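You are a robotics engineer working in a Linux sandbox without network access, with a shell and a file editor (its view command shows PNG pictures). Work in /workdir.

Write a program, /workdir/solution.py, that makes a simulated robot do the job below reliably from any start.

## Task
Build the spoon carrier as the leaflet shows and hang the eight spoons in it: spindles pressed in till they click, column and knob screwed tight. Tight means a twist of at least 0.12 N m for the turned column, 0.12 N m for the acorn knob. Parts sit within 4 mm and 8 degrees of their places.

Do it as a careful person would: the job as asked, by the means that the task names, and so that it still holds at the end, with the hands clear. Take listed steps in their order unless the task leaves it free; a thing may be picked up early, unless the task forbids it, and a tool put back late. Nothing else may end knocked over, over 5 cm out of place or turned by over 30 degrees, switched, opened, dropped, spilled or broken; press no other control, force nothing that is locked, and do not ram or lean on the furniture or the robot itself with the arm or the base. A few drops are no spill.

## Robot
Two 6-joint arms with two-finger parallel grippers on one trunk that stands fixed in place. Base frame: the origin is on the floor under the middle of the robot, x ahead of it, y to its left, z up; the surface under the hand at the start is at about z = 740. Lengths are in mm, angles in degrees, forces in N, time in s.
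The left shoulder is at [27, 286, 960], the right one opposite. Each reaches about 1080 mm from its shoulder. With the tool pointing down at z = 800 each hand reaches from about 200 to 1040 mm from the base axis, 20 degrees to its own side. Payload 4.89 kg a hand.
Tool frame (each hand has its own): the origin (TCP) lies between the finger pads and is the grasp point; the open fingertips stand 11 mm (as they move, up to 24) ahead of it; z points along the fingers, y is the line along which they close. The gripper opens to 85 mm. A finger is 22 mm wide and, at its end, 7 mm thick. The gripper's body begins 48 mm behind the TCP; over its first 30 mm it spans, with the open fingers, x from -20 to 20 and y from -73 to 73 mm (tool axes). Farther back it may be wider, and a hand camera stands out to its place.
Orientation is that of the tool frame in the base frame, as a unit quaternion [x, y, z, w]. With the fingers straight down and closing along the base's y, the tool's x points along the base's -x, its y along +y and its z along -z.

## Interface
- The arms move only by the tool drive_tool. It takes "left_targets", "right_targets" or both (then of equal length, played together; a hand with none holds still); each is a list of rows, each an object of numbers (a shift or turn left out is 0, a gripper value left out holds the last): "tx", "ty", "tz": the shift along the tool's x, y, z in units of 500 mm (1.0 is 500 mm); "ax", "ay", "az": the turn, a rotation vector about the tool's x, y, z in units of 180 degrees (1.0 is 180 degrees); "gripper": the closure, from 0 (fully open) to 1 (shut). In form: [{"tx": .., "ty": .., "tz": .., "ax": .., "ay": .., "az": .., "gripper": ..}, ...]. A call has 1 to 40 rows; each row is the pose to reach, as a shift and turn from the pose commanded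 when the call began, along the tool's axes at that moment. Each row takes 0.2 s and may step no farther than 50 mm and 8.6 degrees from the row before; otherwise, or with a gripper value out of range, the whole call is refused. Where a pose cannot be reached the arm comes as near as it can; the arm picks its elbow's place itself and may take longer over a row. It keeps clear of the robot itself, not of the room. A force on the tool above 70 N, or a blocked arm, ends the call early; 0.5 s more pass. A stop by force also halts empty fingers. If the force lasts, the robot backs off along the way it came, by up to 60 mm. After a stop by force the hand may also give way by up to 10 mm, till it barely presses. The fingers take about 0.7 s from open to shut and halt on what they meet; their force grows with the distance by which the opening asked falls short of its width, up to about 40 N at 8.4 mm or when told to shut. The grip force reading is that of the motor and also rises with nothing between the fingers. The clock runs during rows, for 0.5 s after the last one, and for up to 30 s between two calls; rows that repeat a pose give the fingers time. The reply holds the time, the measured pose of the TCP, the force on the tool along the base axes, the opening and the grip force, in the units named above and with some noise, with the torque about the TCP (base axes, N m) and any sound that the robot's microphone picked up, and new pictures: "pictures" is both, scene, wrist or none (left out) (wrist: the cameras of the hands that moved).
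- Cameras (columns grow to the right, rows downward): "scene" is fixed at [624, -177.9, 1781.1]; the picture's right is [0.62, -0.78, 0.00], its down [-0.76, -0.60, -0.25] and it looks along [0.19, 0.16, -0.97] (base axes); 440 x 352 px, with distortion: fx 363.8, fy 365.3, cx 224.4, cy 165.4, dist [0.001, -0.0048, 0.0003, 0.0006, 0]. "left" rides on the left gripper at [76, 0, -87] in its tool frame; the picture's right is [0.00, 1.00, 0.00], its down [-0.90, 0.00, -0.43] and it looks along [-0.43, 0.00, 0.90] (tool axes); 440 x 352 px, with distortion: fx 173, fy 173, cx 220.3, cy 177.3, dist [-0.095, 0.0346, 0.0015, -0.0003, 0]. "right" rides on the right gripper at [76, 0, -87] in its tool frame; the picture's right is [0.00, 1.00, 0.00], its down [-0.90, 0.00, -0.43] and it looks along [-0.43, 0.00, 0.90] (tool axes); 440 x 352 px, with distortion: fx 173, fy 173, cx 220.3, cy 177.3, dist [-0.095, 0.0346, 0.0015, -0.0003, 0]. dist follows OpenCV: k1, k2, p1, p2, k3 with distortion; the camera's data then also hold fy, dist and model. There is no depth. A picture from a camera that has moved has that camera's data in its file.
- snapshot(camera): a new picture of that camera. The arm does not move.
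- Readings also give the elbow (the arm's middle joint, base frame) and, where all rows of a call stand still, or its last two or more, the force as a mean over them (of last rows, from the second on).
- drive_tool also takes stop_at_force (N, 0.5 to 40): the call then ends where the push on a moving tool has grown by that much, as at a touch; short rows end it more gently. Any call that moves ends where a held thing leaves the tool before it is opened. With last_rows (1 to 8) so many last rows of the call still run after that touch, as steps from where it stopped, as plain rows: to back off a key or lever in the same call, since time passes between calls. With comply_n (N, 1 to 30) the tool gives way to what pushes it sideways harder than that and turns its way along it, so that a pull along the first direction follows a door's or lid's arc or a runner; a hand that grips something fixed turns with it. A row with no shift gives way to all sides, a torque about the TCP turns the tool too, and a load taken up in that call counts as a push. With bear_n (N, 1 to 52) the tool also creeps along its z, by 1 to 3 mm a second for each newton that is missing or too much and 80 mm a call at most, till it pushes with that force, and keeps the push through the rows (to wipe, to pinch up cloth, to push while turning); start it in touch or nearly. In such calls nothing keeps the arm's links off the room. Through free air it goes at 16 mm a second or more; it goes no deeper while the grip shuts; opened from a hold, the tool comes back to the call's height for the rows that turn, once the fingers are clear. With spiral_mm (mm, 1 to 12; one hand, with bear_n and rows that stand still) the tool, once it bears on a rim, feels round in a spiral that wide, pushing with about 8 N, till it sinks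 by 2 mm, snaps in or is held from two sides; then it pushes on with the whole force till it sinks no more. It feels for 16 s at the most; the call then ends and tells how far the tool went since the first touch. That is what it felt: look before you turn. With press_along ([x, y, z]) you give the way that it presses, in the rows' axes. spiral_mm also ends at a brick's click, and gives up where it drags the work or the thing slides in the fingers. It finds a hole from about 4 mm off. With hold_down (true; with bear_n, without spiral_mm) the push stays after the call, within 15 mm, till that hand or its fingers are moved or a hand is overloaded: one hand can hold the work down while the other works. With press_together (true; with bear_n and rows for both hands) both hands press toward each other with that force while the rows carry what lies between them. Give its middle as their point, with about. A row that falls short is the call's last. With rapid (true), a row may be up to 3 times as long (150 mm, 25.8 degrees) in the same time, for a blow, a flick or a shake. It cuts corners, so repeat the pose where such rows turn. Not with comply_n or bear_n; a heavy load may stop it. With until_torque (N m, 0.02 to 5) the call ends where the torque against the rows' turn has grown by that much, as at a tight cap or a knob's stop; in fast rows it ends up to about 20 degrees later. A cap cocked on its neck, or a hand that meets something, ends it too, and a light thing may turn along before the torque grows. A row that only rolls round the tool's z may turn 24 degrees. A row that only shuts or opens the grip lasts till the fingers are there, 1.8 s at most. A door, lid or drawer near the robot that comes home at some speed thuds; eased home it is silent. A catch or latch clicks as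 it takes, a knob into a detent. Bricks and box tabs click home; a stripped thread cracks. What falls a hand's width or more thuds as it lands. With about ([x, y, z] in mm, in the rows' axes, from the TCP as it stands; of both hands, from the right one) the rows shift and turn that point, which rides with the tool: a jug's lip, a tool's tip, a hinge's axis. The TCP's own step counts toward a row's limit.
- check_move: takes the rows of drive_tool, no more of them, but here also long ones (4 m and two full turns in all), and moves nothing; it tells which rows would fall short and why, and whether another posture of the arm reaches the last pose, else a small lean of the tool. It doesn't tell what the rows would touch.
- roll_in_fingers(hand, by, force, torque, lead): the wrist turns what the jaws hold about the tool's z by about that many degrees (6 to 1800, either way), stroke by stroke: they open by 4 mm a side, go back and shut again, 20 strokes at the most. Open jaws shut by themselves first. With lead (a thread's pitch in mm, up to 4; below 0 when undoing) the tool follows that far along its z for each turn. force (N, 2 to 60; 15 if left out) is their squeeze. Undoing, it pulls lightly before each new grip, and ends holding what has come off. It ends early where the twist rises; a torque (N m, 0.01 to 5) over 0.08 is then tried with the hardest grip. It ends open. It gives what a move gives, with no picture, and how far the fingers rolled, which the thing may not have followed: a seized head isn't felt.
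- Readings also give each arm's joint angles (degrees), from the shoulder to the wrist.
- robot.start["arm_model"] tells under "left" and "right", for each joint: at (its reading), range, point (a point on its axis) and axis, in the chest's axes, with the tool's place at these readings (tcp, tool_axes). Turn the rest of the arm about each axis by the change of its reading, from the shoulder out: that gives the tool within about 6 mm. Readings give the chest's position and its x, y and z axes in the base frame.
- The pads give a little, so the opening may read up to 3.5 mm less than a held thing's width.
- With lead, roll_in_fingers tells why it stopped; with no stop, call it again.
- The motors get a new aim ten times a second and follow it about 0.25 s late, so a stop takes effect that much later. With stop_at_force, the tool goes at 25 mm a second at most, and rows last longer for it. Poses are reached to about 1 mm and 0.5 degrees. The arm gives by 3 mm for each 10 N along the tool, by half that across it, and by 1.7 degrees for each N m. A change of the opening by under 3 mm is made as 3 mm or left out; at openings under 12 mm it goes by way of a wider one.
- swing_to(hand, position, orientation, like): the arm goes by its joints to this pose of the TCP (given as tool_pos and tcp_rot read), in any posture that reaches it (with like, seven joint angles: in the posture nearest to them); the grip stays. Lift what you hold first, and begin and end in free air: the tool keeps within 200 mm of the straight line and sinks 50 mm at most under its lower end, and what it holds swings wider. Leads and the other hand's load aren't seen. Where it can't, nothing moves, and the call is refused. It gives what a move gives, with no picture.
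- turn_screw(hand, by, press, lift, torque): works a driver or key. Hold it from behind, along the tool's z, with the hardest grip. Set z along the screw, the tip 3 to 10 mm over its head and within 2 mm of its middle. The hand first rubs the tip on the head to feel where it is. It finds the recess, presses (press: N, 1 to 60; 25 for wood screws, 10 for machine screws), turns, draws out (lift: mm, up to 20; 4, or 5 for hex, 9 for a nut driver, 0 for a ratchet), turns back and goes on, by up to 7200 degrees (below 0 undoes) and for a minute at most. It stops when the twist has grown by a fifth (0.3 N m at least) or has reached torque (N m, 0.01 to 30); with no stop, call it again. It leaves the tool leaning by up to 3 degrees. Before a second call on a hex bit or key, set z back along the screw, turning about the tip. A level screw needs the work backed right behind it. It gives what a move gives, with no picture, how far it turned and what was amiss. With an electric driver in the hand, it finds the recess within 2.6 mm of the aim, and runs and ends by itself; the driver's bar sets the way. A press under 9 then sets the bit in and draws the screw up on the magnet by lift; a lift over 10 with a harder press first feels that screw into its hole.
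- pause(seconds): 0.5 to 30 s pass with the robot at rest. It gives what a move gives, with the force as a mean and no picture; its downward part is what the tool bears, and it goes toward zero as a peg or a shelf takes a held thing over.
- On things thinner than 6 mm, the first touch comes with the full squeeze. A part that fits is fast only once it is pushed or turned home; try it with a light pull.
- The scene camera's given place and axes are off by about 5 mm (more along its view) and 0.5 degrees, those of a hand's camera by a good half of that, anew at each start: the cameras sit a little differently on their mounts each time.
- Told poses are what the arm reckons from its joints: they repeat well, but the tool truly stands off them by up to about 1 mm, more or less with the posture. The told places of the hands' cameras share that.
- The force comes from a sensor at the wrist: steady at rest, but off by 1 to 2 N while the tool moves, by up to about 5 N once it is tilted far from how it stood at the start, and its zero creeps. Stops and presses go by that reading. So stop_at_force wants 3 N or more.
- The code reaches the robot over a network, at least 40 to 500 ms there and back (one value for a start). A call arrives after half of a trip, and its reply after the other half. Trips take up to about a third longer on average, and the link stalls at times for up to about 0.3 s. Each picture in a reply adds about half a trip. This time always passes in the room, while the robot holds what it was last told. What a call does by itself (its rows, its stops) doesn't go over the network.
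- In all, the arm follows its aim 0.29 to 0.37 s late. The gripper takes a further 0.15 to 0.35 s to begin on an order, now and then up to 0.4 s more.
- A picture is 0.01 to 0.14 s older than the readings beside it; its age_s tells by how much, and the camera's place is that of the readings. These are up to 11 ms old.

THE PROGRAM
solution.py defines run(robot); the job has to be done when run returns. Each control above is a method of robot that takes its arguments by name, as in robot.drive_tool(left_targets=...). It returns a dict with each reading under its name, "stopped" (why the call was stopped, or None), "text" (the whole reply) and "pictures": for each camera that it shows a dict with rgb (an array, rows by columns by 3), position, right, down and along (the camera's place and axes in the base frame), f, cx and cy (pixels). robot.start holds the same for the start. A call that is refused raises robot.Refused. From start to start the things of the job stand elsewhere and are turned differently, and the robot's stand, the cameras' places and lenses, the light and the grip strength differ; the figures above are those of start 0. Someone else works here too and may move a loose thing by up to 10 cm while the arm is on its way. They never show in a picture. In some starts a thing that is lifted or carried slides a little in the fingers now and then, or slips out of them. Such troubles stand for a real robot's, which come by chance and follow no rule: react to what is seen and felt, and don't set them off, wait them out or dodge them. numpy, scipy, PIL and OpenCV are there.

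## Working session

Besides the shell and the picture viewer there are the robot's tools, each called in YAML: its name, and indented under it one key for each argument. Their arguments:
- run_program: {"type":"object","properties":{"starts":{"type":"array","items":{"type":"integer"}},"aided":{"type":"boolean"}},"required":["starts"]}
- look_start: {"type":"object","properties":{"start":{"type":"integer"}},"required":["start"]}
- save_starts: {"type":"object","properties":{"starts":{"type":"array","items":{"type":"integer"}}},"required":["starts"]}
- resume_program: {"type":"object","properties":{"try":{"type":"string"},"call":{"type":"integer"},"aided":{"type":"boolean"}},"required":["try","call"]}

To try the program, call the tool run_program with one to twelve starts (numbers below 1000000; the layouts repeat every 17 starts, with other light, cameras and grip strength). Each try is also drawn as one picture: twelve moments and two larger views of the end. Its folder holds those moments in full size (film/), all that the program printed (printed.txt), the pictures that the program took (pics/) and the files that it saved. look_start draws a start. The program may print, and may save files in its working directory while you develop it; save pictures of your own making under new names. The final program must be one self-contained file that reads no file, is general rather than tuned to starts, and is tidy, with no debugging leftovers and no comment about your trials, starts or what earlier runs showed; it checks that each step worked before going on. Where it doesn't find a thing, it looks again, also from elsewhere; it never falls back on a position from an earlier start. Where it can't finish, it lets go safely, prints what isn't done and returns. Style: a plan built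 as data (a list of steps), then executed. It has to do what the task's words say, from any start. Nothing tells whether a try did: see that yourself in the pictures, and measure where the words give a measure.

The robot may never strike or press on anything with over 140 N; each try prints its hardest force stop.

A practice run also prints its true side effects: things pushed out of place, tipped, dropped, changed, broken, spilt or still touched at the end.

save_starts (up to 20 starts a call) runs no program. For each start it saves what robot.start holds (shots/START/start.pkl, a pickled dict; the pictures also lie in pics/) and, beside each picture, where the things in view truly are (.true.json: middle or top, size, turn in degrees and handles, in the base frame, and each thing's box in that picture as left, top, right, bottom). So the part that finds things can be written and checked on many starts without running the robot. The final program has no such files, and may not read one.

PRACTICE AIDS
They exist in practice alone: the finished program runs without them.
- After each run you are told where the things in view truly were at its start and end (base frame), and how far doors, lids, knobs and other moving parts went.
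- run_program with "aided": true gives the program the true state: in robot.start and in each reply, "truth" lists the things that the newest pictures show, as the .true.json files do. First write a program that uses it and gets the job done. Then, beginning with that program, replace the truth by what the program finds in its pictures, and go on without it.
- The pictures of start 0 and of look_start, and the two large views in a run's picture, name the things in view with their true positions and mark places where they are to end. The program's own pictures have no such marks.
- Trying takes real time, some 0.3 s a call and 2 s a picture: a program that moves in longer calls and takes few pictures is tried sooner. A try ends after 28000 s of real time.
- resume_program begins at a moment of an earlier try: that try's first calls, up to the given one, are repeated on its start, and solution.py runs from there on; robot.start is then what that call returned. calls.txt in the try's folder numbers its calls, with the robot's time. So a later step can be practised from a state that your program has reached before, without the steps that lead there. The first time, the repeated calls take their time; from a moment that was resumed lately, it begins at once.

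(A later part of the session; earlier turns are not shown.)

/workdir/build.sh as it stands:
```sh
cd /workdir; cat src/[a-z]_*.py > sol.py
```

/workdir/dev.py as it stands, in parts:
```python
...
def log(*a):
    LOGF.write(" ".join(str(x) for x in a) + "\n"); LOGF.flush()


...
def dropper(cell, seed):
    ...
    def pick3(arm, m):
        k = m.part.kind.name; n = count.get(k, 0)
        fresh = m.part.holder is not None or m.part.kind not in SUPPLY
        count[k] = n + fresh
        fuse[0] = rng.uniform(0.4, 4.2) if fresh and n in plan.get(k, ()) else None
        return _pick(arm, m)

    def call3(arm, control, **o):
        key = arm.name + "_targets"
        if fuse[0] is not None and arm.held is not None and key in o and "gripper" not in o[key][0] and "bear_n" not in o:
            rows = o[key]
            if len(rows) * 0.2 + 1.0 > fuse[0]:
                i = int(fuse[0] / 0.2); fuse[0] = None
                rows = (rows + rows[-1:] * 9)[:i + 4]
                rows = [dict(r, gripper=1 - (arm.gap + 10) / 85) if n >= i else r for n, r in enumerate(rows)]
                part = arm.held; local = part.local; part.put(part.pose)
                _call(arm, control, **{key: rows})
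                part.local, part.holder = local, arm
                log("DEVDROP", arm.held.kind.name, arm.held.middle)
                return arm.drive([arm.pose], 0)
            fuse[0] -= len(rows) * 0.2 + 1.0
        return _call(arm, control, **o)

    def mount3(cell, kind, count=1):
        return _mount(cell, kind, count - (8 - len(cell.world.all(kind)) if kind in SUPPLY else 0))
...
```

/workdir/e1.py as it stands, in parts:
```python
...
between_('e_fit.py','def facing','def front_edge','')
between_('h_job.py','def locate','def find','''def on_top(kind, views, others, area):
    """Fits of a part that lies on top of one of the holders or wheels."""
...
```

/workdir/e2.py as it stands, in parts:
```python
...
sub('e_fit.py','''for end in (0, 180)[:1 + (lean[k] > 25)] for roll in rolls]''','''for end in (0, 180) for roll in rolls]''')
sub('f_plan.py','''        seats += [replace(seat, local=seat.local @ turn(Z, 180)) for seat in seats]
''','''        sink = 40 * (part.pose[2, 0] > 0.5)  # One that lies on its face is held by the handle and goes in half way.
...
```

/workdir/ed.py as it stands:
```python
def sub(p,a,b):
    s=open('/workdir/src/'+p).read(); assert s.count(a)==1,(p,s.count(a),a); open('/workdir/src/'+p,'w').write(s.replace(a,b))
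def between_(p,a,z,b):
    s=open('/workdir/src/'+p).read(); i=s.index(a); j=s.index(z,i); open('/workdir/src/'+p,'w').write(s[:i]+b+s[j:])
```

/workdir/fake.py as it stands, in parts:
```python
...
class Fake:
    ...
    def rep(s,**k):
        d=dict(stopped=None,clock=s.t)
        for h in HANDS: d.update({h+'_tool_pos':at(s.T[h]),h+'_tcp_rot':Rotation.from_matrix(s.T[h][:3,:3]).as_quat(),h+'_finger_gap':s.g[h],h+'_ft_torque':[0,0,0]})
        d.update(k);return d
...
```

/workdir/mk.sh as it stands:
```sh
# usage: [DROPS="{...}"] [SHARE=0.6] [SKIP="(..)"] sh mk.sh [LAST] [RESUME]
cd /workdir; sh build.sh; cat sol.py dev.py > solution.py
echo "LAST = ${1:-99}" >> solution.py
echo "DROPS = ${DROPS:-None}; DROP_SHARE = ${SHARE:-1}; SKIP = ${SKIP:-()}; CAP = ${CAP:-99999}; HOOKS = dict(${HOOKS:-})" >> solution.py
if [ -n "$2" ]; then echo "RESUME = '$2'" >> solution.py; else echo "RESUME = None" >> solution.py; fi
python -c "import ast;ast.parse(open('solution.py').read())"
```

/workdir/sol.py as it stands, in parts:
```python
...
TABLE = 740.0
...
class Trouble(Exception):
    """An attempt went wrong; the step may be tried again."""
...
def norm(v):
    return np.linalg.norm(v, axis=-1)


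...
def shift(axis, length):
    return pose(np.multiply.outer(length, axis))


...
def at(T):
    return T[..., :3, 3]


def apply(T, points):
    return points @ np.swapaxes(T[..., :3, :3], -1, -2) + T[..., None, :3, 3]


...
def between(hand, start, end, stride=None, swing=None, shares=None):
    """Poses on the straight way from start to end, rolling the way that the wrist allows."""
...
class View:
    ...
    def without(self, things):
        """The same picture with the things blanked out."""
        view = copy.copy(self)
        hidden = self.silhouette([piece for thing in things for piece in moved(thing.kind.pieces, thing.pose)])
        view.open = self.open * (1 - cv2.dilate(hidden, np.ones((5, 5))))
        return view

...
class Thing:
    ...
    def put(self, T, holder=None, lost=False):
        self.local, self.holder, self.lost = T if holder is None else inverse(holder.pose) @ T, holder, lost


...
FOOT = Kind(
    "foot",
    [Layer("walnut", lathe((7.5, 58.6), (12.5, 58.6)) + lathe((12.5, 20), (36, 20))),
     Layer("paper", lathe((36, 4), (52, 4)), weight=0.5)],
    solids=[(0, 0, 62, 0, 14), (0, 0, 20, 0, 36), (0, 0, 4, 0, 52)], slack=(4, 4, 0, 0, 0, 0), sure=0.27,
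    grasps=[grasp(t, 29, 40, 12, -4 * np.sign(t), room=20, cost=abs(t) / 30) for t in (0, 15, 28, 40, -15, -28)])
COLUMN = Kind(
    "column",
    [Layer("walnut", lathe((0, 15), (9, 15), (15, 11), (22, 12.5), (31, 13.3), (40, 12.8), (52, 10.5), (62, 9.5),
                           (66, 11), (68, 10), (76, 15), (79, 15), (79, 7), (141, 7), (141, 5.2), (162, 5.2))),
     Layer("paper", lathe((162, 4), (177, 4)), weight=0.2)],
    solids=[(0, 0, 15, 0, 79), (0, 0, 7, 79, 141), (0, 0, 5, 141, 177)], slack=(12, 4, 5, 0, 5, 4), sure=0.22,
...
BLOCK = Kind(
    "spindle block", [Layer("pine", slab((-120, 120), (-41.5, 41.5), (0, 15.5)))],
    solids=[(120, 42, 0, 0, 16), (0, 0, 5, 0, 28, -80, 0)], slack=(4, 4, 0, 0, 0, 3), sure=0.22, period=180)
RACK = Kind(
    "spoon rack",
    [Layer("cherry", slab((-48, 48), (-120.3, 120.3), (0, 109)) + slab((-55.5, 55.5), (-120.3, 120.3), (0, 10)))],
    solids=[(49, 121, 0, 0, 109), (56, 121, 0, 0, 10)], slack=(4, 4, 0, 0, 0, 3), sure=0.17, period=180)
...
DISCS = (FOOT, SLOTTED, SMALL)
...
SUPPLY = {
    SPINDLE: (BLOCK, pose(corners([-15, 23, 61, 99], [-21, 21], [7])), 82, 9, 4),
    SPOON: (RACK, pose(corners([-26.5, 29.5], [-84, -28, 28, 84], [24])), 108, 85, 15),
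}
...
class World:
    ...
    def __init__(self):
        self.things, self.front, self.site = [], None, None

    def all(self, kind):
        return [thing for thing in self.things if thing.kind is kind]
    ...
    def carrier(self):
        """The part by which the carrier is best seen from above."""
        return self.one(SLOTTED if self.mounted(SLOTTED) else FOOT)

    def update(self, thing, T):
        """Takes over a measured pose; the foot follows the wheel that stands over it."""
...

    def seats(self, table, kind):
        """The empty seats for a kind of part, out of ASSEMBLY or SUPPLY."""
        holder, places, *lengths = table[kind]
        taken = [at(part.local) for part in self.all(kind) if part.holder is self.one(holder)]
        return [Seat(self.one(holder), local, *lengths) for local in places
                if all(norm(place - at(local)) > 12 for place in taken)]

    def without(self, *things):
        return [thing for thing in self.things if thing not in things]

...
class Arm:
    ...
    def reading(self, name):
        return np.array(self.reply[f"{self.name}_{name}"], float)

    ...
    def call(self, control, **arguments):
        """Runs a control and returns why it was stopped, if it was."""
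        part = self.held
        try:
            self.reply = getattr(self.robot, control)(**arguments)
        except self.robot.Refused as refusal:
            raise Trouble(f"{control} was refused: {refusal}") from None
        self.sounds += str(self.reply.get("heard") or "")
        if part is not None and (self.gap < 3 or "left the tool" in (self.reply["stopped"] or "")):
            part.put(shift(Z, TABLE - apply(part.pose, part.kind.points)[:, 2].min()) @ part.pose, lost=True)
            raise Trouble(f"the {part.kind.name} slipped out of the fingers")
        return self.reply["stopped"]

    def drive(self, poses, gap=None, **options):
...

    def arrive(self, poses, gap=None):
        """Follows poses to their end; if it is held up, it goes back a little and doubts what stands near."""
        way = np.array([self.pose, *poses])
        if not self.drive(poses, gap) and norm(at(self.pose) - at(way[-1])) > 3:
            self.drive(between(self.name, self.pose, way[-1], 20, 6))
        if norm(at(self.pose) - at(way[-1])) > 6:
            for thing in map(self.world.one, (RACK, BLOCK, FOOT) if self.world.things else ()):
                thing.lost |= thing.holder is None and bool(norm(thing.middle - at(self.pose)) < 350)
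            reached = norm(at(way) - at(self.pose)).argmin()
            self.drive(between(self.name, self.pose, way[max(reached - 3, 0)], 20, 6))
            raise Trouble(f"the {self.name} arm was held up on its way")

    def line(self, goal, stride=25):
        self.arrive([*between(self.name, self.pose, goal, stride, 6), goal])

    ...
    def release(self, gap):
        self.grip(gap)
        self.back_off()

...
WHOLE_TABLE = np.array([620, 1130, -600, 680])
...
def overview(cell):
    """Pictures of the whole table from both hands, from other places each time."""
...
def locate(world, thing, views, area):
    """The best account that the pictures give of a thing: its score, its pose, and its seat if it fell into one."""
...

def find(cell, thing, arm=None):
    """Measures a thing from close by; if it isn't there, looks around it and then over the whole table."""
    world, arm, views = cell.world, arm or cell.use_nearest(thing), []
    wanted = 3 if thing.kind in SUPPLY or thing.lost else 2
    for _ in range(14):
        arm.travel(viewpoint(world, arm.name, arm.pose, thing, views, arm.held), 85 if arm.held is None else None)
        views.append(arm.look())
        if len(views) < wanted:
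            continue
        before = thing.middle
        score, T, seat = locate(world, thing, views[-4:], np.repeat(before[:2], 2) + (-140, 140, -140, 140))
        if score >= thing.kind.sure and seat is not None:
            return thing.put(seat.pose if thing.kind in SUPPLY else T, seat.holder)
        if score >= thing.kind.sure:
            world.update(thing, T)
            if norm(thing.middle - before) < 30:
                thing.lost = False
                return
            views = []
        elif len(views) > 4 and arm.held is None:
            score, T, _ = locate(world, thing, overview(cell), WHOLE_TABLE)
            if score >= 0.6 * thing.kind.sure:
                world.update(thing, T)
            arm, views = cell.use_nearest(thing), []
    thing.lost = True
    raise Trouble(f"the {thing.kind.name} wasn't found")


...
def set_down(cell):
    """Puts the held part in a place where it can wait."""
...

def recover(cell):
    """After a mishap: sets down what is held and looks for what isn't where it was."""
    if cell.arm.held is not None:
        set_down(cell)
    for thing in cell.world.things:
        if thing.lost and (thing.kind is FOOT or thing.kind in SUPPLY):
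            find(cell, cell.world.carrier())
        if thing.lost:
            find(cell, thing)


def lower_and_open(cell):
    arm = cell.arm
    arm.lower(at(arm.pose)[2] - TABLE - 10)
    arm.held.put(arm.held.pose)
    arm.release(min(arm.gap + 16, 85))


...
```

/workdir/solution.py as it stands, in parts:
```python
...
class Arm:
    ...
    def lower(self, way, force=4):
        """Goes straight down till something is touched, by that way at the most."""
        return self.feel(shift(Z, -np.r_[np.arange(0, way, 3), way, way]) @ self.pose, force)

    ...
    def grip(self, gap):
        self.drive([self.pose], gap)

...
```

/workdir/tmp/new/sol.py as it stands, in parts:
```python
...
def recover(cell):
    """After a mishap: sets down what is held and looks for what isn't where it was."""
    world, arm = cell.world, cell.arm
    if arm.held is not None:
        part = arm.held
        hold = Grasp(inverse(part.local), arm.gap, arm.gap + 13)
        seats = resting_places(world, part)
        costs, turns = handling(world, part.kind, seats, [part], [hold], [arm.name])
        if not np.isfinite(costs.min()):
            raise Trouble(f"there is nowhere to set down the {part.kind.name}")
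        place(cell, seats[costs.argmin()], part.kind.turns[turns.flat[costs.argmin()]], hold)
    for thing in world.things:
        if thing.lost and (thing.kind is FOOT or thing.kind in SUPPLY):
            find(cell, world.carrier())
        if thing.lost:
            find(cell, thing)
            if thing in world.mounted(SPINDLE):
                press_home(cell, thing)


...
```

```bash
cd /workdir; export OMP_NUM_THREADS=1; cat > tmp/e.py <<'EOF'
import sys; sys.path.insert(0,'/workdir')
from ed import *
sub('f_plan.py', '''        self.things, self.front, self.site = [], None, None
''', '''        self.things, self.front, self.site = [], None, None
        self.bumped = False
''')
sub('f_plan.py', '''    def seats(self, table, kind):
''', '''    def drop(self, part):
        """Takes a part that slipped to lie straight below; a big one may have stayed on what stands there."""
        level = TABLE
        if part.kind in (*DISCS, COLUMN):
            points = np.concatenate([apply(other.pose, other.kind.points) for other in self.without(part)])
            level = points[norm((points - part.middle)[:, :2]) < part.kind.size, 2].max(initial=TABLE)
        fall = max(apply(part.pose, part.kind.points)[:, 2].min() - level, 0)
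        part.put(shift(Z, -fall) @ part.pose, lost=True)

    def bump(self, place):
        """After an arm met something unforeseen: doubts the big things that stand near."""
        self.bumped = bool(self.things)
        for thing in self.things:
            if thing.kind in (RACK, BLOCK, FOOT) and thing.holder is None and norm(thing.middle - place) < 350:
                thing.lost = True

    def seats(self, table, kind):
''')
sub('g_arm.py', '''        part = self.held
        try:''', '''        part, gap = self.held, self.gap
        try:''')
sub('g_arm.py', '''            part.put(shift(Z, TABLE - apply(part.pose, part.kind.points)[:, 2].min()) @ part.pose, lost=True)
''', '''            self.world.drop(part)
            self.release(min(gap + 8, 85))  # The fingers may have shut on something else.
''')
between_('g_arm.py', "    def arrive(self", "    def line(self", '''    def arrive(self, poses, gap=None):
        """Follows poses to their end; if it is held up, it goes back a little."""
        way = np.array([self.pose, *poses])
        free = not self.drive(poses, gap) and norm(self.reading("wrist_force")) < 15
        if free and norm(at(self.pose) - at(way[-1])) > 3:
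            self.drive(between(self.name, self.pose, way[-1], 20, 6))
        if norm(at(self.pose) - at(way[-1])) > (6 if free else 3):
            self.world.bump(at(self.pose))
            reached = norm(at(way) - at(self.pose)).argmin()
            self.drive(between(self.name, self.pose, way[max(reached - 3, 0)], 20, 6))
            raise Trouble(f"the {self.name} arm was held up on its way")

''')
sub('h_job.py', '''def find(cell, thing, arm=None):
''', '''def glance(cell, things):
    """Looks over the whole table from high up, and takes the things to be where they are best seen."""
    views = overview(cell)
    for thing in things:
        score, T, _ = locate(cell.world, thing, views, WHOLE_TABLE)
        if score >= 0.6 * thing.kind.sure:
            cell.world.update(thing, T)


def find(cell, thing, arm=None):
''')
sub('h_job.py', '''            score, T, _ = locate(world, thing, overview(cell), WHOLE_TABLE)
            if score >= 0.6 * thing.kind.sure:
                world.update(thing, T)
''', '''            glance(cell, [thing])
''')
between_('h_job.py', "def recover(cell):", "def lower_and_open", '''def recover(cell):
    """After a mishap: sets down what is held and looks for what isn't where it was; after a bump, first from afar."""
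    world = cell.world
    if cell.arm.held is not None:
        set_down(cell)
    if world.bumped:
        glance(cell, [world.carrier() if thing.kind is FOOT else thing for thing in world.things if thing.lost])
        world.bumped = False
    for thing in world.things:
        if thing.lost and (thing.kind is FOOT or thing.kind in SUPPLY):
            find(cell, world.carrier())
        if thing.lost:
            find(cell, thing)


''')
sub('h_job.py', "for thing in world.things if thing.lost])\n", "for thing in world.things\n                      if thing.lost and thing.kind not in SUPPLY])\n")
EOF
python tmp/e.py; sh build.sh; sed -i "s/d.update({h+'_tool_pos'/d.update({h+'_wrist_force':[0,0,0],h+'_tool_pos'/" fake.py; python sigcheck.py | grep -v " top$"; awk 'length>120' sol.py; python fake.py 3; grep -n -A18 "^def recover" sol.py; grep -h "STOP" runs/06*/log.txt | grep -v "stop_at_force\|bear_n\|until_torque\|roll_" | sed 's/.*STOP//; s/row [0-9]*//' | cut -c1-150 | sort | uniq -c
```

```text
3 OK [692. -16.] 2220s 77pics cpu45 sma>:l0/0/0 foo>:l5/0/0 kno>:l8/0/0 col>:l26/3/2 col:r4/0/0 slo:r0/0/0 spi:l0/0/0 spi:l0/0/0 spi:l0/0/0 spi:l0/0/0 spi:l0/0/0 spi:l0/0/0 spi:l0/0/0 spi:l3/1/2 sma:l0/0/0 kno:l0/0/0 spo:r0/3/1 spo:r2/3/3 spo:r4/3/3 T-135 spo:r0/3/1 spo:r2/0/3 spo:r3/0/2 T-135 spo:r2/3/3 spo:r3/0/2
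1794:def recover(cell):
1795-    """After a mishap: sets down what is held and looks for what isn't where it was; after a bump, first from afar."""
1796-    world = cell.world
1797-    if cell.arm.held is not None:
1798-        set_down(cell)
1799-    if world.bumped:
1800-        glance(cell, [world.carrier() if thing.kind is FOOT else thing for thing in world.things
1801-                      if thing.lost and thing.kind not in SUPPLY])
1802-        world.bumped = False
1803-    for thing in world.things:
1804-        if thing.lost and (thing.kind is FOOT or thing.kind in SUPPLY):
1805-            find(cell, world.carrier())
1806-        if thing.lost:
1807-            find(cell, thing)
1808-
1809-
1810-def lower_and_open(cell):
1811-    arm = cell.arm
1812-    arm.lower(at(arm.pose)[2] - TABLE - 10)
      1  stopped in  (left hand): the force on the tool passed its limit at 80 N (the readings are from after the stop); the commanded pose is now the measure
      2  stopped in  (left hand): the held thing left the tool; the commanded pose is now the measured one
      3  stopped in  (left hand): the held thing left the tool; the commanded pose is now the measured one HEARD thud
      1  stopped in  (right hand): the force on the tool passed its limit at 81 N (the readings are from after the stop); the commanded pose is now the measur
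```

```bash
cd /workdir; HOOKS='{4:"p=w.one(SLOTTED); p.put(cell.arm.pose @ inverse(SLOTTED.grasps[0].pose)); w.drop(p); cell.arm.release(38)"}' sh mk.sh 6 /workdir/runs/063_start5140/s04.pkl; tail -3 solution.py
```

```text
LAST = 6
DROPS = None; DROP_SHARE = 1; SKIP = (); CAP = 99999; HOOKS = dict({4:"p=w.one(SLOTTED); p.put(cell.arm.pose @ inverse(SLOTTED.grasps[0].pose)); w.drop(p); cell.arm.release(38)"})
RESUME = '/workdir/runs/063_start5140/s04.pkl'
```

resume_program:
  try: "063_start5140"
  call: 156
  aided: true

```text
start 5140: the program ran to its end; ended at 532 s after 53 calls; force stops 0; side effects: none; picture: runs/064_start5140/film.png
truly, at the start (base frame, mm): round foot middle [910.0, -124.0, 766.0], turned 107.0 degrees; slotted wheel middle [734.0, 329.0, 751.0], turned 16.0 degrees; small wheel middle [734.0, -14.0, 751.0], turned -142.0 degrees; boxwood spoon middle [895.0, -269.0, 829.0], turned -104.0 degrees; boxwood spoon middle [882.0, -323.0, 829.0], turned -104.0 degrees; boxwood spoon middle [869.0, -378.0, 829.0], turned -104.0 degrees; boxwood spoon middle [856.0, -432.0, 829.0], turned -104.0 degrees; boxwood spoon middle [950.0, -282.0, 829.0], turned -104.0 degrees; boxwood spoon middle [936.0, -336.0, 829.0], turned -104.0 degrees; boxwood spoon middle [923.0, -391.0, 829.0], turned -104.0 degrees; boxwood spoon middle [910.0, -445.0, 829.0], turned -104.0 degrees; turned column middle [1006.0, 6.0, 755.0], turned 50.0 degrees; acorn knob middle [678.0, -404.0, 753.0], turned 133.0 degrees; turned spindle middle [877.0, 190.0, 781.0], turned -89.0 degrees; turned spindle middle [877.0, 152.0, 781.0], turned -89.0 degrees; turned spindle middle [878.0, 114.0, 781.0], turned -89.0 degrees
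truly, at the end (base frame, mm): round foot middle [693.0, -17.0, 766.0], turned 108.0 degrees; slotted wheel middle [692.0, -17.0, 865.0], turned -160.0 degrees; small wheel middle [772.0, -275.0, 751.0], turned -179.0 degrees; boxwood spoon middle [895.0, -269.0, 829.0], turned -104.0 degrees; boxwood spoon middle [882.0, -323.0, 829.0], turned -104.0 degrees; boxwood spoon middle [869.0, -378.0, 829.0], turned -104.0 degrees; boxwood spoon middle [856.0, -432.0, 829.0], turned -104.0 degrees; boxwood spoon middle [950.0, -282.0, 829.0], turned -104.0 degrees; boxwood spoon middle [936.0, -336.0, 829.0], turned -104.0 degrees; boxwood spoon middle [923.0, -391.0, 829.0], turned -104.0 degrees; boxwood spoon middle [910.0, -445.0, 829.0], turned -104.0 degrees; turned column middle [693.0, -17.0, 865.0], turned -133.0 degrees; acorn knob middle [746.0, 148.0, 759.0], turned -54.0 degrees; turned spindle middle [877.0, 190.0, 781.0], turned -89.0 degrees; turned spindle middle [733.0, -18.0, 890.0], turned -12.0 degrees; turned spindle middle [878.0, 114.0, 781.0], turned -89.0 degrees
spindles z/tilt 781/0 890/0 781/0
stopped before press in spindle 3
```

```bash
cd /workdir; grep -v "look$\|TEXT" runs/064_start5140/log.txt | head -40 | cut -c1-170; HOOKS='{4:"p=w.one(SLOTTED); T=cell.arm.pose @ inverse(SLOTTED.grasps[0].pose); p.put(shift(Z, TABLE-at(T)[2]) @ T, lost=True)"}' sh mk.sh 5 /workdir/runs/063_start5140/s04.pkl
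```

```text
STEP 4 slide the slotted wheel onto the column call 133 cpu 1
HOOK p=w.one(SLOTTED); p.put(cell.arm.pose @ inverse(SLOTTED.grasps[0].pose)); w.drop(p); cell.arm.release(38)
  134 435s r drive 1  [697.3 -21.6 980.7] lean33 F [-0.3 -1.4 -0.9] Tz-0.06 gap 37.9
  135 436s r drive 4  [ 714.3  -39.  1018.7] lean33 F [ 0.2 -1.4 -1.5] Tz-0.05 gap 37.9
  136 438s r drive 4  [ 744.   -68.1 1045.7] lean15 F [-0.6 -0.7 -0.9] Tz-0.03 gap 37.9
  137 440s r drive 1  [ 744.   -68.  1045.7] lean15 F [-0.7 -0.4 -0.4] Tz-0.03 gap 85.3
  139 442s r drive 6  [ 702.2  -96.4 1038.5] lean31 F [ 0.3 -0.3 -1.2] Tz0.10 gap 85.3
  141 444s r drive 7  [ 696.9  -20.9 1069.9] lean21 F [-0.9  0.7  0.7] Tz0.01 gap 85.3
  locate slotted wheel [693.8 -17.5 865.7] tilt 0 0.70 seat
FIND slotted wheel 0.7 moved [  0.3   0.3 -88.4] 64.3deg err [ 0.8 -0.5  0.7] tilt 0/0 dyaw 0.0
STEP 5 press in spindle 1 call 142 cpu 3
  143 452s r drive 15  [ 431.1 -520.5 1059.6] lean0 F [-0.7  0.6  0.4] Tz-0.01 gap 85.3
  144 456s l drive 16  [928.7 218.9 874. ] lean6 F [-0.8  0.4 -0.7] Tz0.01 gap 85.3
  146 459s l drive 9  [898.8 290.2 823.4] lean39 F [ 0.6 -3.2 -2. ] Tz-0.03 gap 85.3
  locate spindle block [897.3 176.2 747.8] tilt 0 0.46 
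FIND spindle block 0.46 moved [-1.8  0.1  0. ] 0.2deg kid err [-1.1  0.8  0.5] tilt 0/0
PICK spindle left grasp 1 [918.7 153.7 781.5] -> [721.3 -48.5 854.6] slotted wheel
  148 467s l drive 21  [910.1 175.5 904. ] lean21 F [-0.4 -0.4 -0.1] Tz0.05 gap 22.8
  149 468s l drive 4  [911.7 160.2 856.1] lean10 F [-0.5 -0.1 -0.2] Tz0.02 gap 22.8
CONFIRM spindle block [0.53] moved [0. 0. 0.] 0.0deg kid err [-1.1  0.8  0.5] tilt 0/0
  151 470s l drive 2  [912.5 160.  849.7] lean10 F [-0.3 -0.2  0.1] Tz0.03 gap 22.8
  152 473s l drive 11 {'stop_at_force': 7} [916.9 155.  811. ] lean10 F [ 0.1 -0.2  0. ] Tz0.02 gap 22.8
  153 474s l drive 1  [916.9 155.  810.9] lean10 F [-1.3  0.2  0.1] Tz0.03 gap 12.0
  154 476s l drive 7  [916.9 155.2 893.2] lean10 F [-0.3 -0.2 -0.9] Tz0.00 gap 12.0
  155 479s l drive 9  [ 718.8  -47.1 1005.3] lean10 F [ 0.3  0.3 -0.5] Tz-0.01 gap 12.0
CONFIRM slotted wheel [0.82] moved [-0.4  2.6  0. ] 0.3deg err [0.4 2.2 0.7] tilt 0/0 dyaw 0.3
  157 480s l drive 2  [ 719.7  -45.3 1003.9] lean9 F [-0.5  0.3  0.5] Tz0.01 gap 12.0
  158 482s l drive 5  [718.7 -44.8 940.3] lean9 F [-0.4  0.4  0.1] Tz0.01 gap 12.0
  159 484s l drive 12 {'stop_at_force': 4} [718.7 -45.  919.5] lean9 F [0.4 0.8 1.3] Tz-0.01 gap 12.0 STOP stopped in row 10 (left hand): the force on the tool changed by
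SETTLE True [-0.4 -0.   1. ]
  160 486s l drive 7 {'bear_n': 20, 'press_along': [0.1638547520657026, 0.0015753918987270812, 0.9864832174780532]} [719.6 -45.8 916.7] lean10 F [-1.1 -0.8 19.3] Tz0.02 g
  161 488s l drive 2  [719.7 -45.9 916.8] lean10 F [ 0.8 -0.5  7.2] Tz0.00 gap 12.0
  162 489s l drive 1  [719.7 -45.9 916.9] lean10 F [-0.5 -0.1  0.2] Tz0.02 gap 23.2
  163 491s l drive 4  [712.  -41.4 957.3] lean9 F [-0.1  0.3 -0.3] Tz-0.01 gap 23.2
  164 492s l drive 1  [712.7 -42.9 961.3] lean10 F [-0.4 -0.4 -0.3] Tz0.01 gap 23.2
STEP 6 press in spindle 2 call 164 cpu 8
PICK spindle left grasp 0 [876.7 152.8 781.5] -> [734.8 -17.1 854.7] slotted wheel
  165 497s l drive 13  [877.6 153.1 856.3] lean0 F [0.4 0.7 0.3] Tz0.00 gap 23.2
CONFIRM spindle block [0.51] moved [0. 0. 0.] 0.0deg kid err [-1.1  0.8  0.5] tilt 0/0
  167 499s l drive 2  [877.  152.3 850.9] lean0 F [0.4 0.5 0.5] Tz0.00 gap 23.2
```

resume_program:
  try: "063_start5140"
  call: 156
  aided: true

```text
start 5140: the program ran to its end; ended at 1746 s after 567 calls; force stops 1, the hardest at 79 N; side effects: none; picture: runs/065_start5140/film.png
truly, at the start (base frame, mm): round foot middle [910.0, -124.0, 766.0], turned 107.0 degrees; slotted wheel middle [734.0, 329.0, 751.0], turned 16.0 degrees; small wheel middle [734.0, -14.0, 751.0], turned -142.0 degrees; boxwood spoon middle [895.0, -269.0, 829.0], turned -104.0 degrees; boxwood spoon middle [882.0, -323.0, 829.0], turned -104.0 degrees; boxwood spoon middle [869.0, -378.0, 829.0], turned -104.0 degrees; boxwood spoon middle [856.0, -432.0, 829.0], turned -104.0 degrees; boxwood spoon middle [950.0, -282.0, 829.0], turned -104.0 degrees; boxwood spoon middle [936.0, -336.0, 829.0], turned -104.0 degrees; boxwood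 spoon middle [923.0, -391.0, 829.0], turned -104.0 degrees; boxwood spoon middle [910.0, -445.0, 829.0], turned -104.0 degrees; turned column middle [1006.0, 6.0, 755.0], turned 50.0 degrees; acorn knob middle [678.0, -404.0, 753.0], turned 133.0 degrees; turned spindle middle [877.0, 190.0, 781.0], turned -89.0 degrees; turned spindle middle [877.0, 152.0, 781.0], turned -89.0 degrees; turned spindle middle [878.0, 114.0, 781.0], turned -89.0 degrees
truly, at the end (base frame, mm): round foot middle [689.0, -17.0, 766.0], turned 103.0 degrees; slotted wheel middle [922.0, -17.0, 752.0], turned 66.0 degrees; small wheel middle [772.0, -275.0, 751.0], turned -179.0 degrees; boxwood spoon middle [895.0, -269.0, 829.0], turned -104.0 degrees; boxwood spoon middle [882.0, -323.0, 829.0], turned -104.0 degrees; boxwood spoon middle [869.0, -378.0, 829.0], turned -104.0 degrees; boxwood spoon middle [856.0, -432.0, 829.0], turned -104.0 degrees; boxwood spoon middle [950.0, -282.0, 829.0], turned -104.0 degrees; boxwood spoon middle [936.0, -336.0, 829.0], turned -104.0 degrees; boxwood spoon middle [923.0, -391.0, 829.0], turned -104.0 degrees; boxwood spoon middle [910.0, -445.0, 829.0], turned -104.0 degrees; turned column middle [689.0, -17.0, 865.0], turned -139.0 degrees; acorn knob middle [746.0, 148.0, 759.0], turned -54.0 degrees; turned spindle middle [877.0, 190.0, 781.0], turned -89.0 degrees; turned spindle middle [877.0, 152.0, 781.0], turned -89.0 degrees; turned spindle middle [878.0, 114.0, 781.0], turned -89.0 degrees
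NOT DONE slide the slotted wheel onto the column
```

```bash
cd /workdir; grep -v "look$\|TEXT" runs/065_start5140/log.txt | awk '!/^  [0-9]/ || NR<8' | head -90 | cut -c1-170
```

```text
STEP 4 slide the slotted wheel onto the column call 133 cpu 0
HOOK p=w.one(SLOTTED); T=cell.arm.pose @ inverse(SLOTTED.grasps[0].pose); p.put(shift(Z, TABLE-at(T)[2]) @ T, lost=True)
  134 441s r drive 12  [742.4 -62.7 896.8] lean30 F [-1.2 -1.1  5.9] Tz-0.05 gap 30.0 STOP stopped in row 9 (right hand): the force on the tool passed its limit at 79 N (
  135 442s r drive 4  [702.1 -26.7 932.8] lean32 F [ 0.3 -4.3 -4.1] Tz-0.07 gap 30.0
TROUBLE the right arm was held up on its way < run attempt recover find travel arrive
FIND slotted wheel 0 moved [0. 0. 0.] 0.0deg err [   5.1   -4.3 -158. ] tilt 1/3 dyaw -3.2
  136 444s r drive 17  [ 737.4  -59.5 1051. ] lean30 F [ 0.  -1.6 -1.5] Tz-0.08 gap 0.0 STOP stopped in row 6 (right hand): the held thing left the tool; the commanded po
TROUBLE the right arm was held up on its way < run attempt recover glance overview travel arrive
  locate spindle block [898.3 177.2 747.8] tilt 0 0.39 
  locate slotted wheel [924.5 -19.6 751. ] tilt 0 0.15 
  locate foot [689.3 -17.8 766. ] tilt 0 0.46 
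  locate spindle block [896.8 176.1 747.8] tilt 0 0.37 
FIND spindle block 0.37 moved [-1.5 -1.2  0. ] 0.3deg kid err [-1.4  0.7  0.5] tilt 0/0
  locate slotted wheel [688.6 -20.2 869.5] tilt 1 0.16 seat
  locate slotted wheel [688.9 -18.2 869.5] tilt 2 0.12 seat
  locate slotted wheel [690.  -18.8 866.9] tilt 1 0.10 seat
  locate slotted wheel [922.  -16.8 762.1] tilt 4 0.18 
  locate slotted wheel [690.4 -18.5 862.4] tilt 2 0.06 seat
  locate slotted wheel [712.8 -10.6 751. ] tilt 0 0.05 
  locate slotted wheel [713.2 -10.1 751. ] tilt 0 0.05 
  locate slotted wheel [922.4 -17.2 761.7] tilt 4 0.18 
  locate slotted wheel [688.8 -16.7 870.1] tilt 2 0.12 seat
  locate slotted wheel [687.8 -19.2 868.8] tilt 2 0.16 seat
TROUBLE the slotted wheel wasn't found < _run_code <module> run attempt recover find
FIND slotted wheel 0.24 moved [0. 0. 0.] 0.0deg err [-228.9   -0.3   -1. ] tilt 1/177 dyaw -21.2
  locate slotted wheel [687.7 -16.6 864.9] tilt 2 0.07 seat
  locate slotted wheel [690.2 -18.  866.1] tilt 1 0.06 seat
  locate slotted wheel [691.  -17.8 865.9] tilt 1 0.06 seat
  locate slotted wheel [922.2 -16.6 761.7] tilt 4 0.17 
  locate slotted wheel [690.6 -18.9 862.8] tilt 2 0.06 seat
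  locate slotted wheel [712.   -9.2 751. ] tilt 0 0.05 
  locate slotted wheel [712.8  -9.6 751. ] tilt 0 0.05 
  locate slotted wheel [922.6 -16.9 761.9] tilt 4 0.18 
  locate slotted wheel [688.2 -16.6 870. ] tilt 1 0.12 seat
  locate slotted wheel [688.2 -18.  869.6] tilt 2 0.16 seat
TROUBLE the slotted wheel wasn't found < _run_code <module> run attempt recover find
FIND slotted wheel 0.24 moved [0. 0. 0.] 0.0deg err [-228.9   -0.3   -1. ] tilt 1/177 dyaw -21.2
  locate slotted wheel [689.5 -17.4 864.1] tilt 2 0.06 seat
  locate slotted wheel [691.2 -15.9 865.7] tilt 2 0.07 seat
  locate slotted wheel [690.1 -16.5 863.6] tilt 0 0.06 seat
  locate slotted wheel [922.3 -17.1 762.2] tilt 4 0.18 
  locate slotted wheel [713.2  -9.3 751. ] tilt 0 0.05 
  locate slotted wheel [710.4  -4.2 751. ] tilt 0 0.05 
  locate slotted wheel [713.3  -8.5 751. ] tilt 0 0.04 
  locate slotted wheel [922.7 -16.8 761.7] tilt 4 0.18 
  locate slotted wheel [688.1 -18.1 869.9] tilt 2 0.11 seat
  locate slotted wheel [688.1 -18.4 869.8] tilt 1 0.17 seat
TROUBLE the slotted wheel wasn't found < _run_code <module> run attempt recover find
FIND slotted wheel 0.24 moved [0. 0. 0.] 0.0deg err [-228.9   -0.3   -1. ] tilt 1/177 dyaw -21.2
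  locate slotted wheel [689.8 -17.2 865.3] tilt 2 0.06 seat
  locate slotted wheel [691.4 -16.7 865.8] tilt 0 0.08 seat
  locate slotted wheel [690.5 -15.8 864.5] tilt 1 0.08 seat
  locate slotted wheel [922.3 -16.7 762. ] tilt 4 0.18 
  locate slotted wheel [710.4  -4.2 751. ] tilt 0 0.05 
  locate slotted wheel [710.1  -3.5 751. ] tilt 0 0.05 
  locate slotted wheel [705.7 -37.4 751. ] tilt 0 0.05 
  locate slotted wheel [922.6 -17.  762.1] tilt 4 0.18 
  locate slotted wheel [688.  -16.6 867.5] tilt 1 0.11 seat
  locate slotted wheel [687.5 -19.  868.4] tilt 2 0.16 seat
TROUBLE the slotted wheel wasn't found < _run_code <module> run attempt recover find
FIND slotted wheel 0.24 moved [0. 0. 0.] 0.0deg err [-228.9   -0.3   -1. ] tilt 1/177 dyaw -21.2
  locate slotted wheel [713.4  -4.4 751. ] tilt 0 0.06 
  locate slotted wheel [689.1 -16.7 864.6] tilt 1 0.07 seat
  locate slotted wheel [690.2 -16.1 864. ] tilt 0 0.06 seat
  locate slotted wheel [921.8 -16.1 762.2] tilt 3 0.18 
  locate slotted wheel [690.  -18.5 862.6] tilt 1 0.06 seat
  locate slotted wheel [712.2  -7.7 751. ] tilt 0 0.05 
  locate slotted wheel [712.4  -9.7 751. ] tilt 0 0.04 
  locate slotted wheel [922.2 -17.1 762. ] tilt 4 0.18 
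  locate slotted wheel [688.9 -18.6 870.1] tilt 1 0.12 seat
  locate slotted wheel [687.9 -18.8 869.4] tilt 2 0.15 seat
TROUBLE the slotted wheel wasn't found < _run_code <module> run attempt recover find
FIND slotted wheel 0.24 moved [0. 0. 0.] 0.0deg err [-228.9   -0.3   -1. ] tilt 1/177 dyaw -21.2
  locate slotted wheel [714.5 -10.9 751. ] tilt 0 0.06 
  locate slotted wheel [689.4 -18.  863.8] tilt 1 0.05 seat
  locate slotted wheel [689.1 -19.3 864.1] tilt 1 0.06 seat
  locate slotted wheel [922.7 -16.7 761.6] tilt 4 0.18 
  locate slotted wheel [709.5  -3.5 751. ] tilt 0 0.05 
  locate slotted wheel [713.2  -8.8 751. ] tilt 0 0.05 
  locate slotted wheel [713.7 -11.5 751. ] tilt 0 0.04 
  locate slotted wheel [922.4 -16.2 762.6] tilt 3 0.18 
  locate slotted wheel [689.1 -16.6 870.2] tilt 1 0.13 seat
  locate slotted wheel [687.5 -19.3 869.3] tilt 2 0.15 seat
TROUBLE the slotted wheel wasn't found < _run_code <module> run attempt recover find
FIND slotted wheel 0.24 moved [0. 0. 0.] 0.0deg err [-228.9   -0.3   -1. ] tilt 1/177 dyaw -21.2
  locate slotted wheel [714.5  -5.5 751. ] tilt 0 0.06 
  locate slotted wheel [691.4 -17.8 866.5] tilt 1 0.07 seat
  locate slotted wheel [709.9  -1.6 751. ] tilt 0 0.05 
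  locate slotted wheel [923.  -16.6 761.6] tilt 4 0.18 
  locate slotted wheel [690.7 -18.1 861.8] tilt 1 0.06 seat
```

View /workdir/runs/065_start5140/film.png

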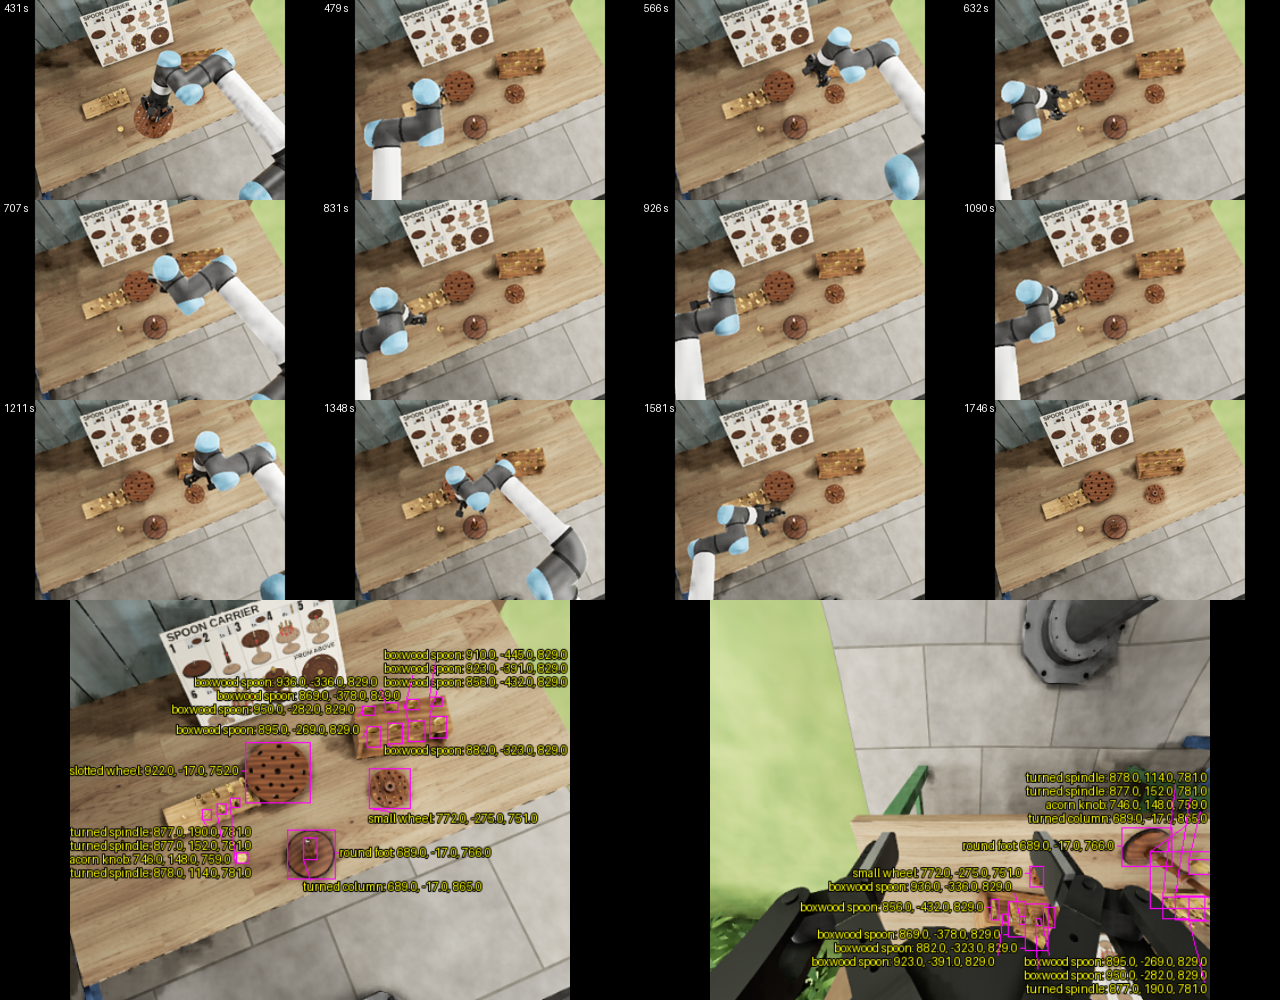

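```bash
cd /workdir; CAP=800 HOOKS='{4:"cell.arm.grip(38); cell.arm.grip(0) if 0 else 0; p=w.one(SLOTTED); T=cell.arm.pose @ inverse(SLOTTED.grasps[0].pose); p.put(shift(Z, TABLE-at(T)[2]) @ T, lost=True)"}' sh mk.sh 5 /workdir/runs/063_start5140/s04.pkl
```

```text
(no output)
```

resume_program:
  try: "063_start5140"
  call: 156
  aided: true

```text
start 5140: the program ran to its end; ended at 591 s after 75 calls; force stops 1, the hardest at 81 N; side effects: none; picture: runs/066_start5140/film.png
truly, at the start (base frame, mm): round foot middle [910.0, -124.0, 766.0], turned 107.0 degrees; slotted wheel middle [734.0, 329.0, 751.0], turned 16.0 degrees; small wheel middle [734.0, -14.0, 751.0], turned -142.0 degrees; boxwood spoon middle [895.0, -269.0, 829.0], turned -104.0 degrees; boxwood spoon middle [882.0, -323.0, 829.0], turned -104.0 degrees; boxwood spoon middle [869.0, -378.0, 829.0], turned -104.0 degrees; boxwood spoon middle [856.0, -432.0, 829.0], turned -104.0 degrees; boxwood spoon middle [950.0, -282.0, 829.0], turned -104.0 degrees; boxwood spoon middle [936.0, -336.0, 829.0], turned -104.0 degrees; boxwood spoon middle [923.0, -391.0, 829.0], turned -104.0 degrees; boxwood spoon middle [910.0, -445.0, 829.0], turned -104.0 degrees; turned column middle [1006.0, 6.0, 755.0], turned 50.0 degrees; acorn knob middle [678.0, -404.0, 753.0], turned 133.0 degrees; turned spindle middle [877.0, 190.0, 781.0], turned -89.0 degrees; turned spindle middle [877.0, 152.0, 781.0], turned -89.0 degrees; turned spindle middle [878.0, 114.0, 781.0], turned -89.0 degrees
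truly, at the end (base frame, mm): round foot middle [692.0, -18.0, 766.0], turned 108.0 degrees; slotted wheel middle [692.0, -18.0, 865.0], turned 136.0 degrees; small wheel middle [772.0, -275.0, 751.0], turned -179.0 degrees; boxwood spoon middle [895.0, -269.0, 829.0], turned -104.0 degrees; boxwood spoon middle [882.0, -323.0, 829.0], turned -104.0 degrees; boxwood spoon middle [869.0, -378.0, 829.0], turned -104.0 degrees; boxwood spoon middle [856.0, -432.0, 829.0], turned -104.0 degrees; boxwood spoon middle [950.0, -282.0, 829.0], turned -104.0 degrees; boxwood spoon middle [936.0, -336.0, 829.0], turned -104.0 degrees; boxwood spoon middle [923.0, -391.0, 829.0], turned -104.0 degrees; boxwood spoon middle [910.0, -445.0, 829.0], turned -104.0 degrees; turned column middle [692.0, -18.0, 865.0], turned -134.0 degrees; acorn knob middle [746.0, 148.0, 759.0], turned -54.0 degrees; turned spindle middle [877.0, 190.0, 781.0], turned -89.0 degrees; turned spindle middle [877.0, 152.0, 781.0], turned -89.0 degrees; turned spindle middle [878.0, 114.0, 781.0], turned -89.0 degrees
spindles z/tilt 781/0 781/0 781/0
stopped before press in spindle 2
```

```bash
cd /workdir; grep -v "look$\|TEXT" runs/066_start5140/log.txt | awk '!/^  [0-9]/ || NR<14' | head -50 | cut -c1-170
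```

```text
STEP 4 slide the slotted wheel onto the column call 133 cpu 1
HOOK cell.arm.grip(38); cell.arm.grip(0) if 0 else 0; p=w.one(SLOTTED); T=cell.arm.pose @ inverse(SLOTTED.grasps[0].pose); p.put(shift(Z, TABLE-at(T)[2]) @ T, lost=True)
  134 438s r drive 1  [696.7 -21.5 945.6] lean33 F [ 0.  -1.3 -0.7] Tz-0.06 gap 38.4
  135 441s r drive 8  [765.5 -78.6 879.1] lean26 F [-2.2  1.1  4.1] Tz-0.09 gap 35.6 STOP stopped in row 8 (right hand): the force on the tool passed its limit at 81 N (t
  136 443s r drive 4  [731.2 -56.  928.9] lean27 F [-0.3 -1.7 -1.9] Tz-0.04 gap 38.4
TROUBLE the right arm was held up on its way < run attempt recover find travel arrive
FIND slotted wheel 0 moved [0. 0. 0.] 0.0deg err [   0.7    0.1 -114. ] tilt 1/0 dyaw -0.2
  137 446s r drive 9  [ 763.2 -260.5  992.8] lean8 F [-0.8  0.1  0.1] Tz0.00 gap 38.4
  138 448s r drive 1  [ 763.2 -260.3  992.8] lean8 F [-1.1  0.1 -0.1] Tz0.00 gap 85.3
  140 451s r drive 15  [ 836.9 -262.5 1010.9] lean22 F [-1.   0.9  0.7] Tz0.02 gap 85.3
  142 454s r drive 9  [ 797.3 -120.2 1031.2] lean10 F [-0.7  0.1  0.3] Tz0.01 gap 85.3
  144 459s r drive 21  [ 822.6 -150.3  979.2] lean12 F [-0.6  0.1 -0.5] Tz0.00 gap 85.3
  145 462s r drive 13  [ 837.1 -167.1  951.5] lean22 F [-0.2 -0.8 -1.1] Tz0.03 gap 85.3
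  locate spoon rack [ 903.3 -357.1  794.5] tilt 0 0.49 
  locate spindle block [898.7 176.2 747.8] tilt 0 0.45 
  locate slotted wheel [692.3 -17.6 863.1] tilt 0 0.67 seat
  locate foot [693.1 -18.  766. ] tilt 0 0.26 
  locate spoon rack [ 903.5 -358.   794.5] tilt 0 0.42 
FIND spoon rack 0.42 moved [ 0.2 -0.9  0. ] 0.4deg kid err [ 1.8 -1.3  0.2] tilt 0/0 yaw -14,0/-104.0 xz 0.0
  locate spindle block [896.6 176.7 747.8] tilt 0 0.45 
FIND spindle block 0.45 moved [-2.1  0.6  0. ] 0.2deg kid err [-1.7  1.4  0.5] tilt 0/0
  locate slotted wheel [692.  -16.1 865.5] tilt 0 0.81 seat
FIND slotted wheel 0.81 moved [-0.3  1.5  2.4] 90.3deg err [0.  1.9 0.5] tilt 0/0 dyaw 0.6
  locate slotted wheel [692.6 -15.9 865.5] tilt 0 0.81 
FIND slotted wheel 0.81 moved [0.6 0.2 0. ] 0.2deg err [0.6 2.1 0.5] tilt 0/0 dyaw 0.4
STEP 5 press in spindle 1 call 182 cpu 14
  locate spindle block [897.3 176.7 747.8] tilt 0 0.45 
FIND spindle block 0.45 moved [ 0.7 -0.   0. ] 0.1deg kid err [-1.   1.3  0.5] tilt 0/0
PICK spindle left grasp 1 [920.1  78.1 781.5] -> [731.1 -31.5 854.5] slotted wheel
CONFIRM spindle block [0.31] moved [0. 0. 0.] 0.0deg kid err [-1.   1.3  0.5] tilt 0/0
CONFIRM slotted wheel [0.8] moved [0.1 0.1 0. ] 0.2deg err [0.7 2.2 0.5] tilt 0/0 dyaw 0.6
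SETTLE True [-0.  -0.3  0.3]
  locate slotted wheel [692.5 -15.7 865.5] tilt 0 0.82 
FIND slotted wheel 0.82 moved [-0.1  0.2  0. ] 1.1deg err [0.5 2.3 0.5] tilt 0/0 dyaw 0.7
```

```bash
cd /workdir; export OMP_NUM_THREADS=1; for r in 060 062 063; do echo $r $(cat runs/${r}_*/log.txt | grep -c "^PICK spoon.*slotted wheel") misses $(cat runs/${r}_*/log.txt | grep -c "SETTLE False"); done; python tmp/spir.py 063 | head -20; grep -h TROUBLE runs/063_start51{33,35,37,43,46}/log.txt | cut -c1-90
python - <<'EOF'
s=open('dev.py').read()
s=s.replace('''        fuse[0] = rng.uniform(0.4, 4.2) if fresh and n in plan.get(k, ()) else None
        return _pick(arm, m)
''','''        fuse[0] = rng.uniform(0.4, 4.2) if fresh and n in plan.get(k, ()) else None
        if LATE:
            fuse[0] = None; count[k] = n + (fresh and m.seat.in_carrier)
            armed[0] = fresh and m.seat.in_carrier and n in plan.get(k, ())
        return _pick(arm, m)
    armed = [False]; _settle3 = settle

    def settle3(arm, tool, seat):
        if not armed[0]: return _settle3(arm, tool, seat)
        armed[0] = False; part, gap = arm.held, arm.gap
        up = rng.uniform(0.35, 1) * (seat.depth + 22)
        arm.line(shift(Z, max(up, seat.depth + 11)) @ tool, 18)
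        if up < seat.depth + 11: arm.lower(max(seat.depth + 4 - up, 0))
        local = part.local; part.put(part.pose); arm.grip(gap + 10); arm.grip(0)
        log("DEVDROP", part.kind.name, "above", (at(arm.pose) - at(tool))[2].round(), "gap then", arm.gap)
        part.local, part.holder = local, arm
        arm.world.drop(part); arm.release(gap + 8)
        raise Trouble(f"the {part.kind.name} slipped out of the fingers")
    g["settle"] = settle3
''')
open('dev.py','w').write(s)
m=open('mk.sh').read().replace('HOOKS = dict(${HOOKS:-})"','HOOKS = dict(${HOOKS:-}); LATE = ${LATE:-0}"')
open('mk.sh','w').write(m)
EOF
LATE=1 CAP=3000 DROPS="{'column':0.5,'slotted wheel':0.7,'spindle':1,'small wheel':0.8,'knob':0.8,'spoon':1}" sh mk.sh 17; tail -3 solution.py
```

```text
060 49 misses 23
062 67 misses 64
063 40 misses 8
column>None {'picks': 4}
column>foot {'picks': 7}
foot>None {'picks': 6}
knob>None {'picks': 12}
knob>foot {'picks': 5}
slotted wheel>foot {'picks': 6}
small wheel>None {'picks': 2}
small wheel>slotted wheel {'picks': 5}
spindle>slotted wheel {'picks': 44, 'found_long': 1}
spindle>spindle block {'picks': 1}
spoon>slotted wheel {'picks': 40}
TROUBLE the knob isn't where it was < <module> run attempt stand_knob carry pick2 pick
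TROUBLE the knob didn't get tight < _run_module_as_main _run_code <module> run attempt scr
TROUBLE the knob isn't where it was < <module> run attempt stand_knob carry pick2 pick
TROUBLE the column slipped out of the fingers < carry pick2 pick line arrive drive call
TROUBLE the spindle slipped out of the fingers < mount carry place travel arrive drive cal
TROUBLE the knob didn't get tight < _run_module_as_main _run_code <module> run attempt scr
LAST = 17
DROPS = {'column':0.5,'slotted wheel':0.7,'spindle':1,'small wheel':0.8,'knob':0.8,'spoon':1}; DROP_SHARE = 1; SKIP = (); CAP = 3000; HOOKS = dict(); LATE = 1
RESUME = None
```

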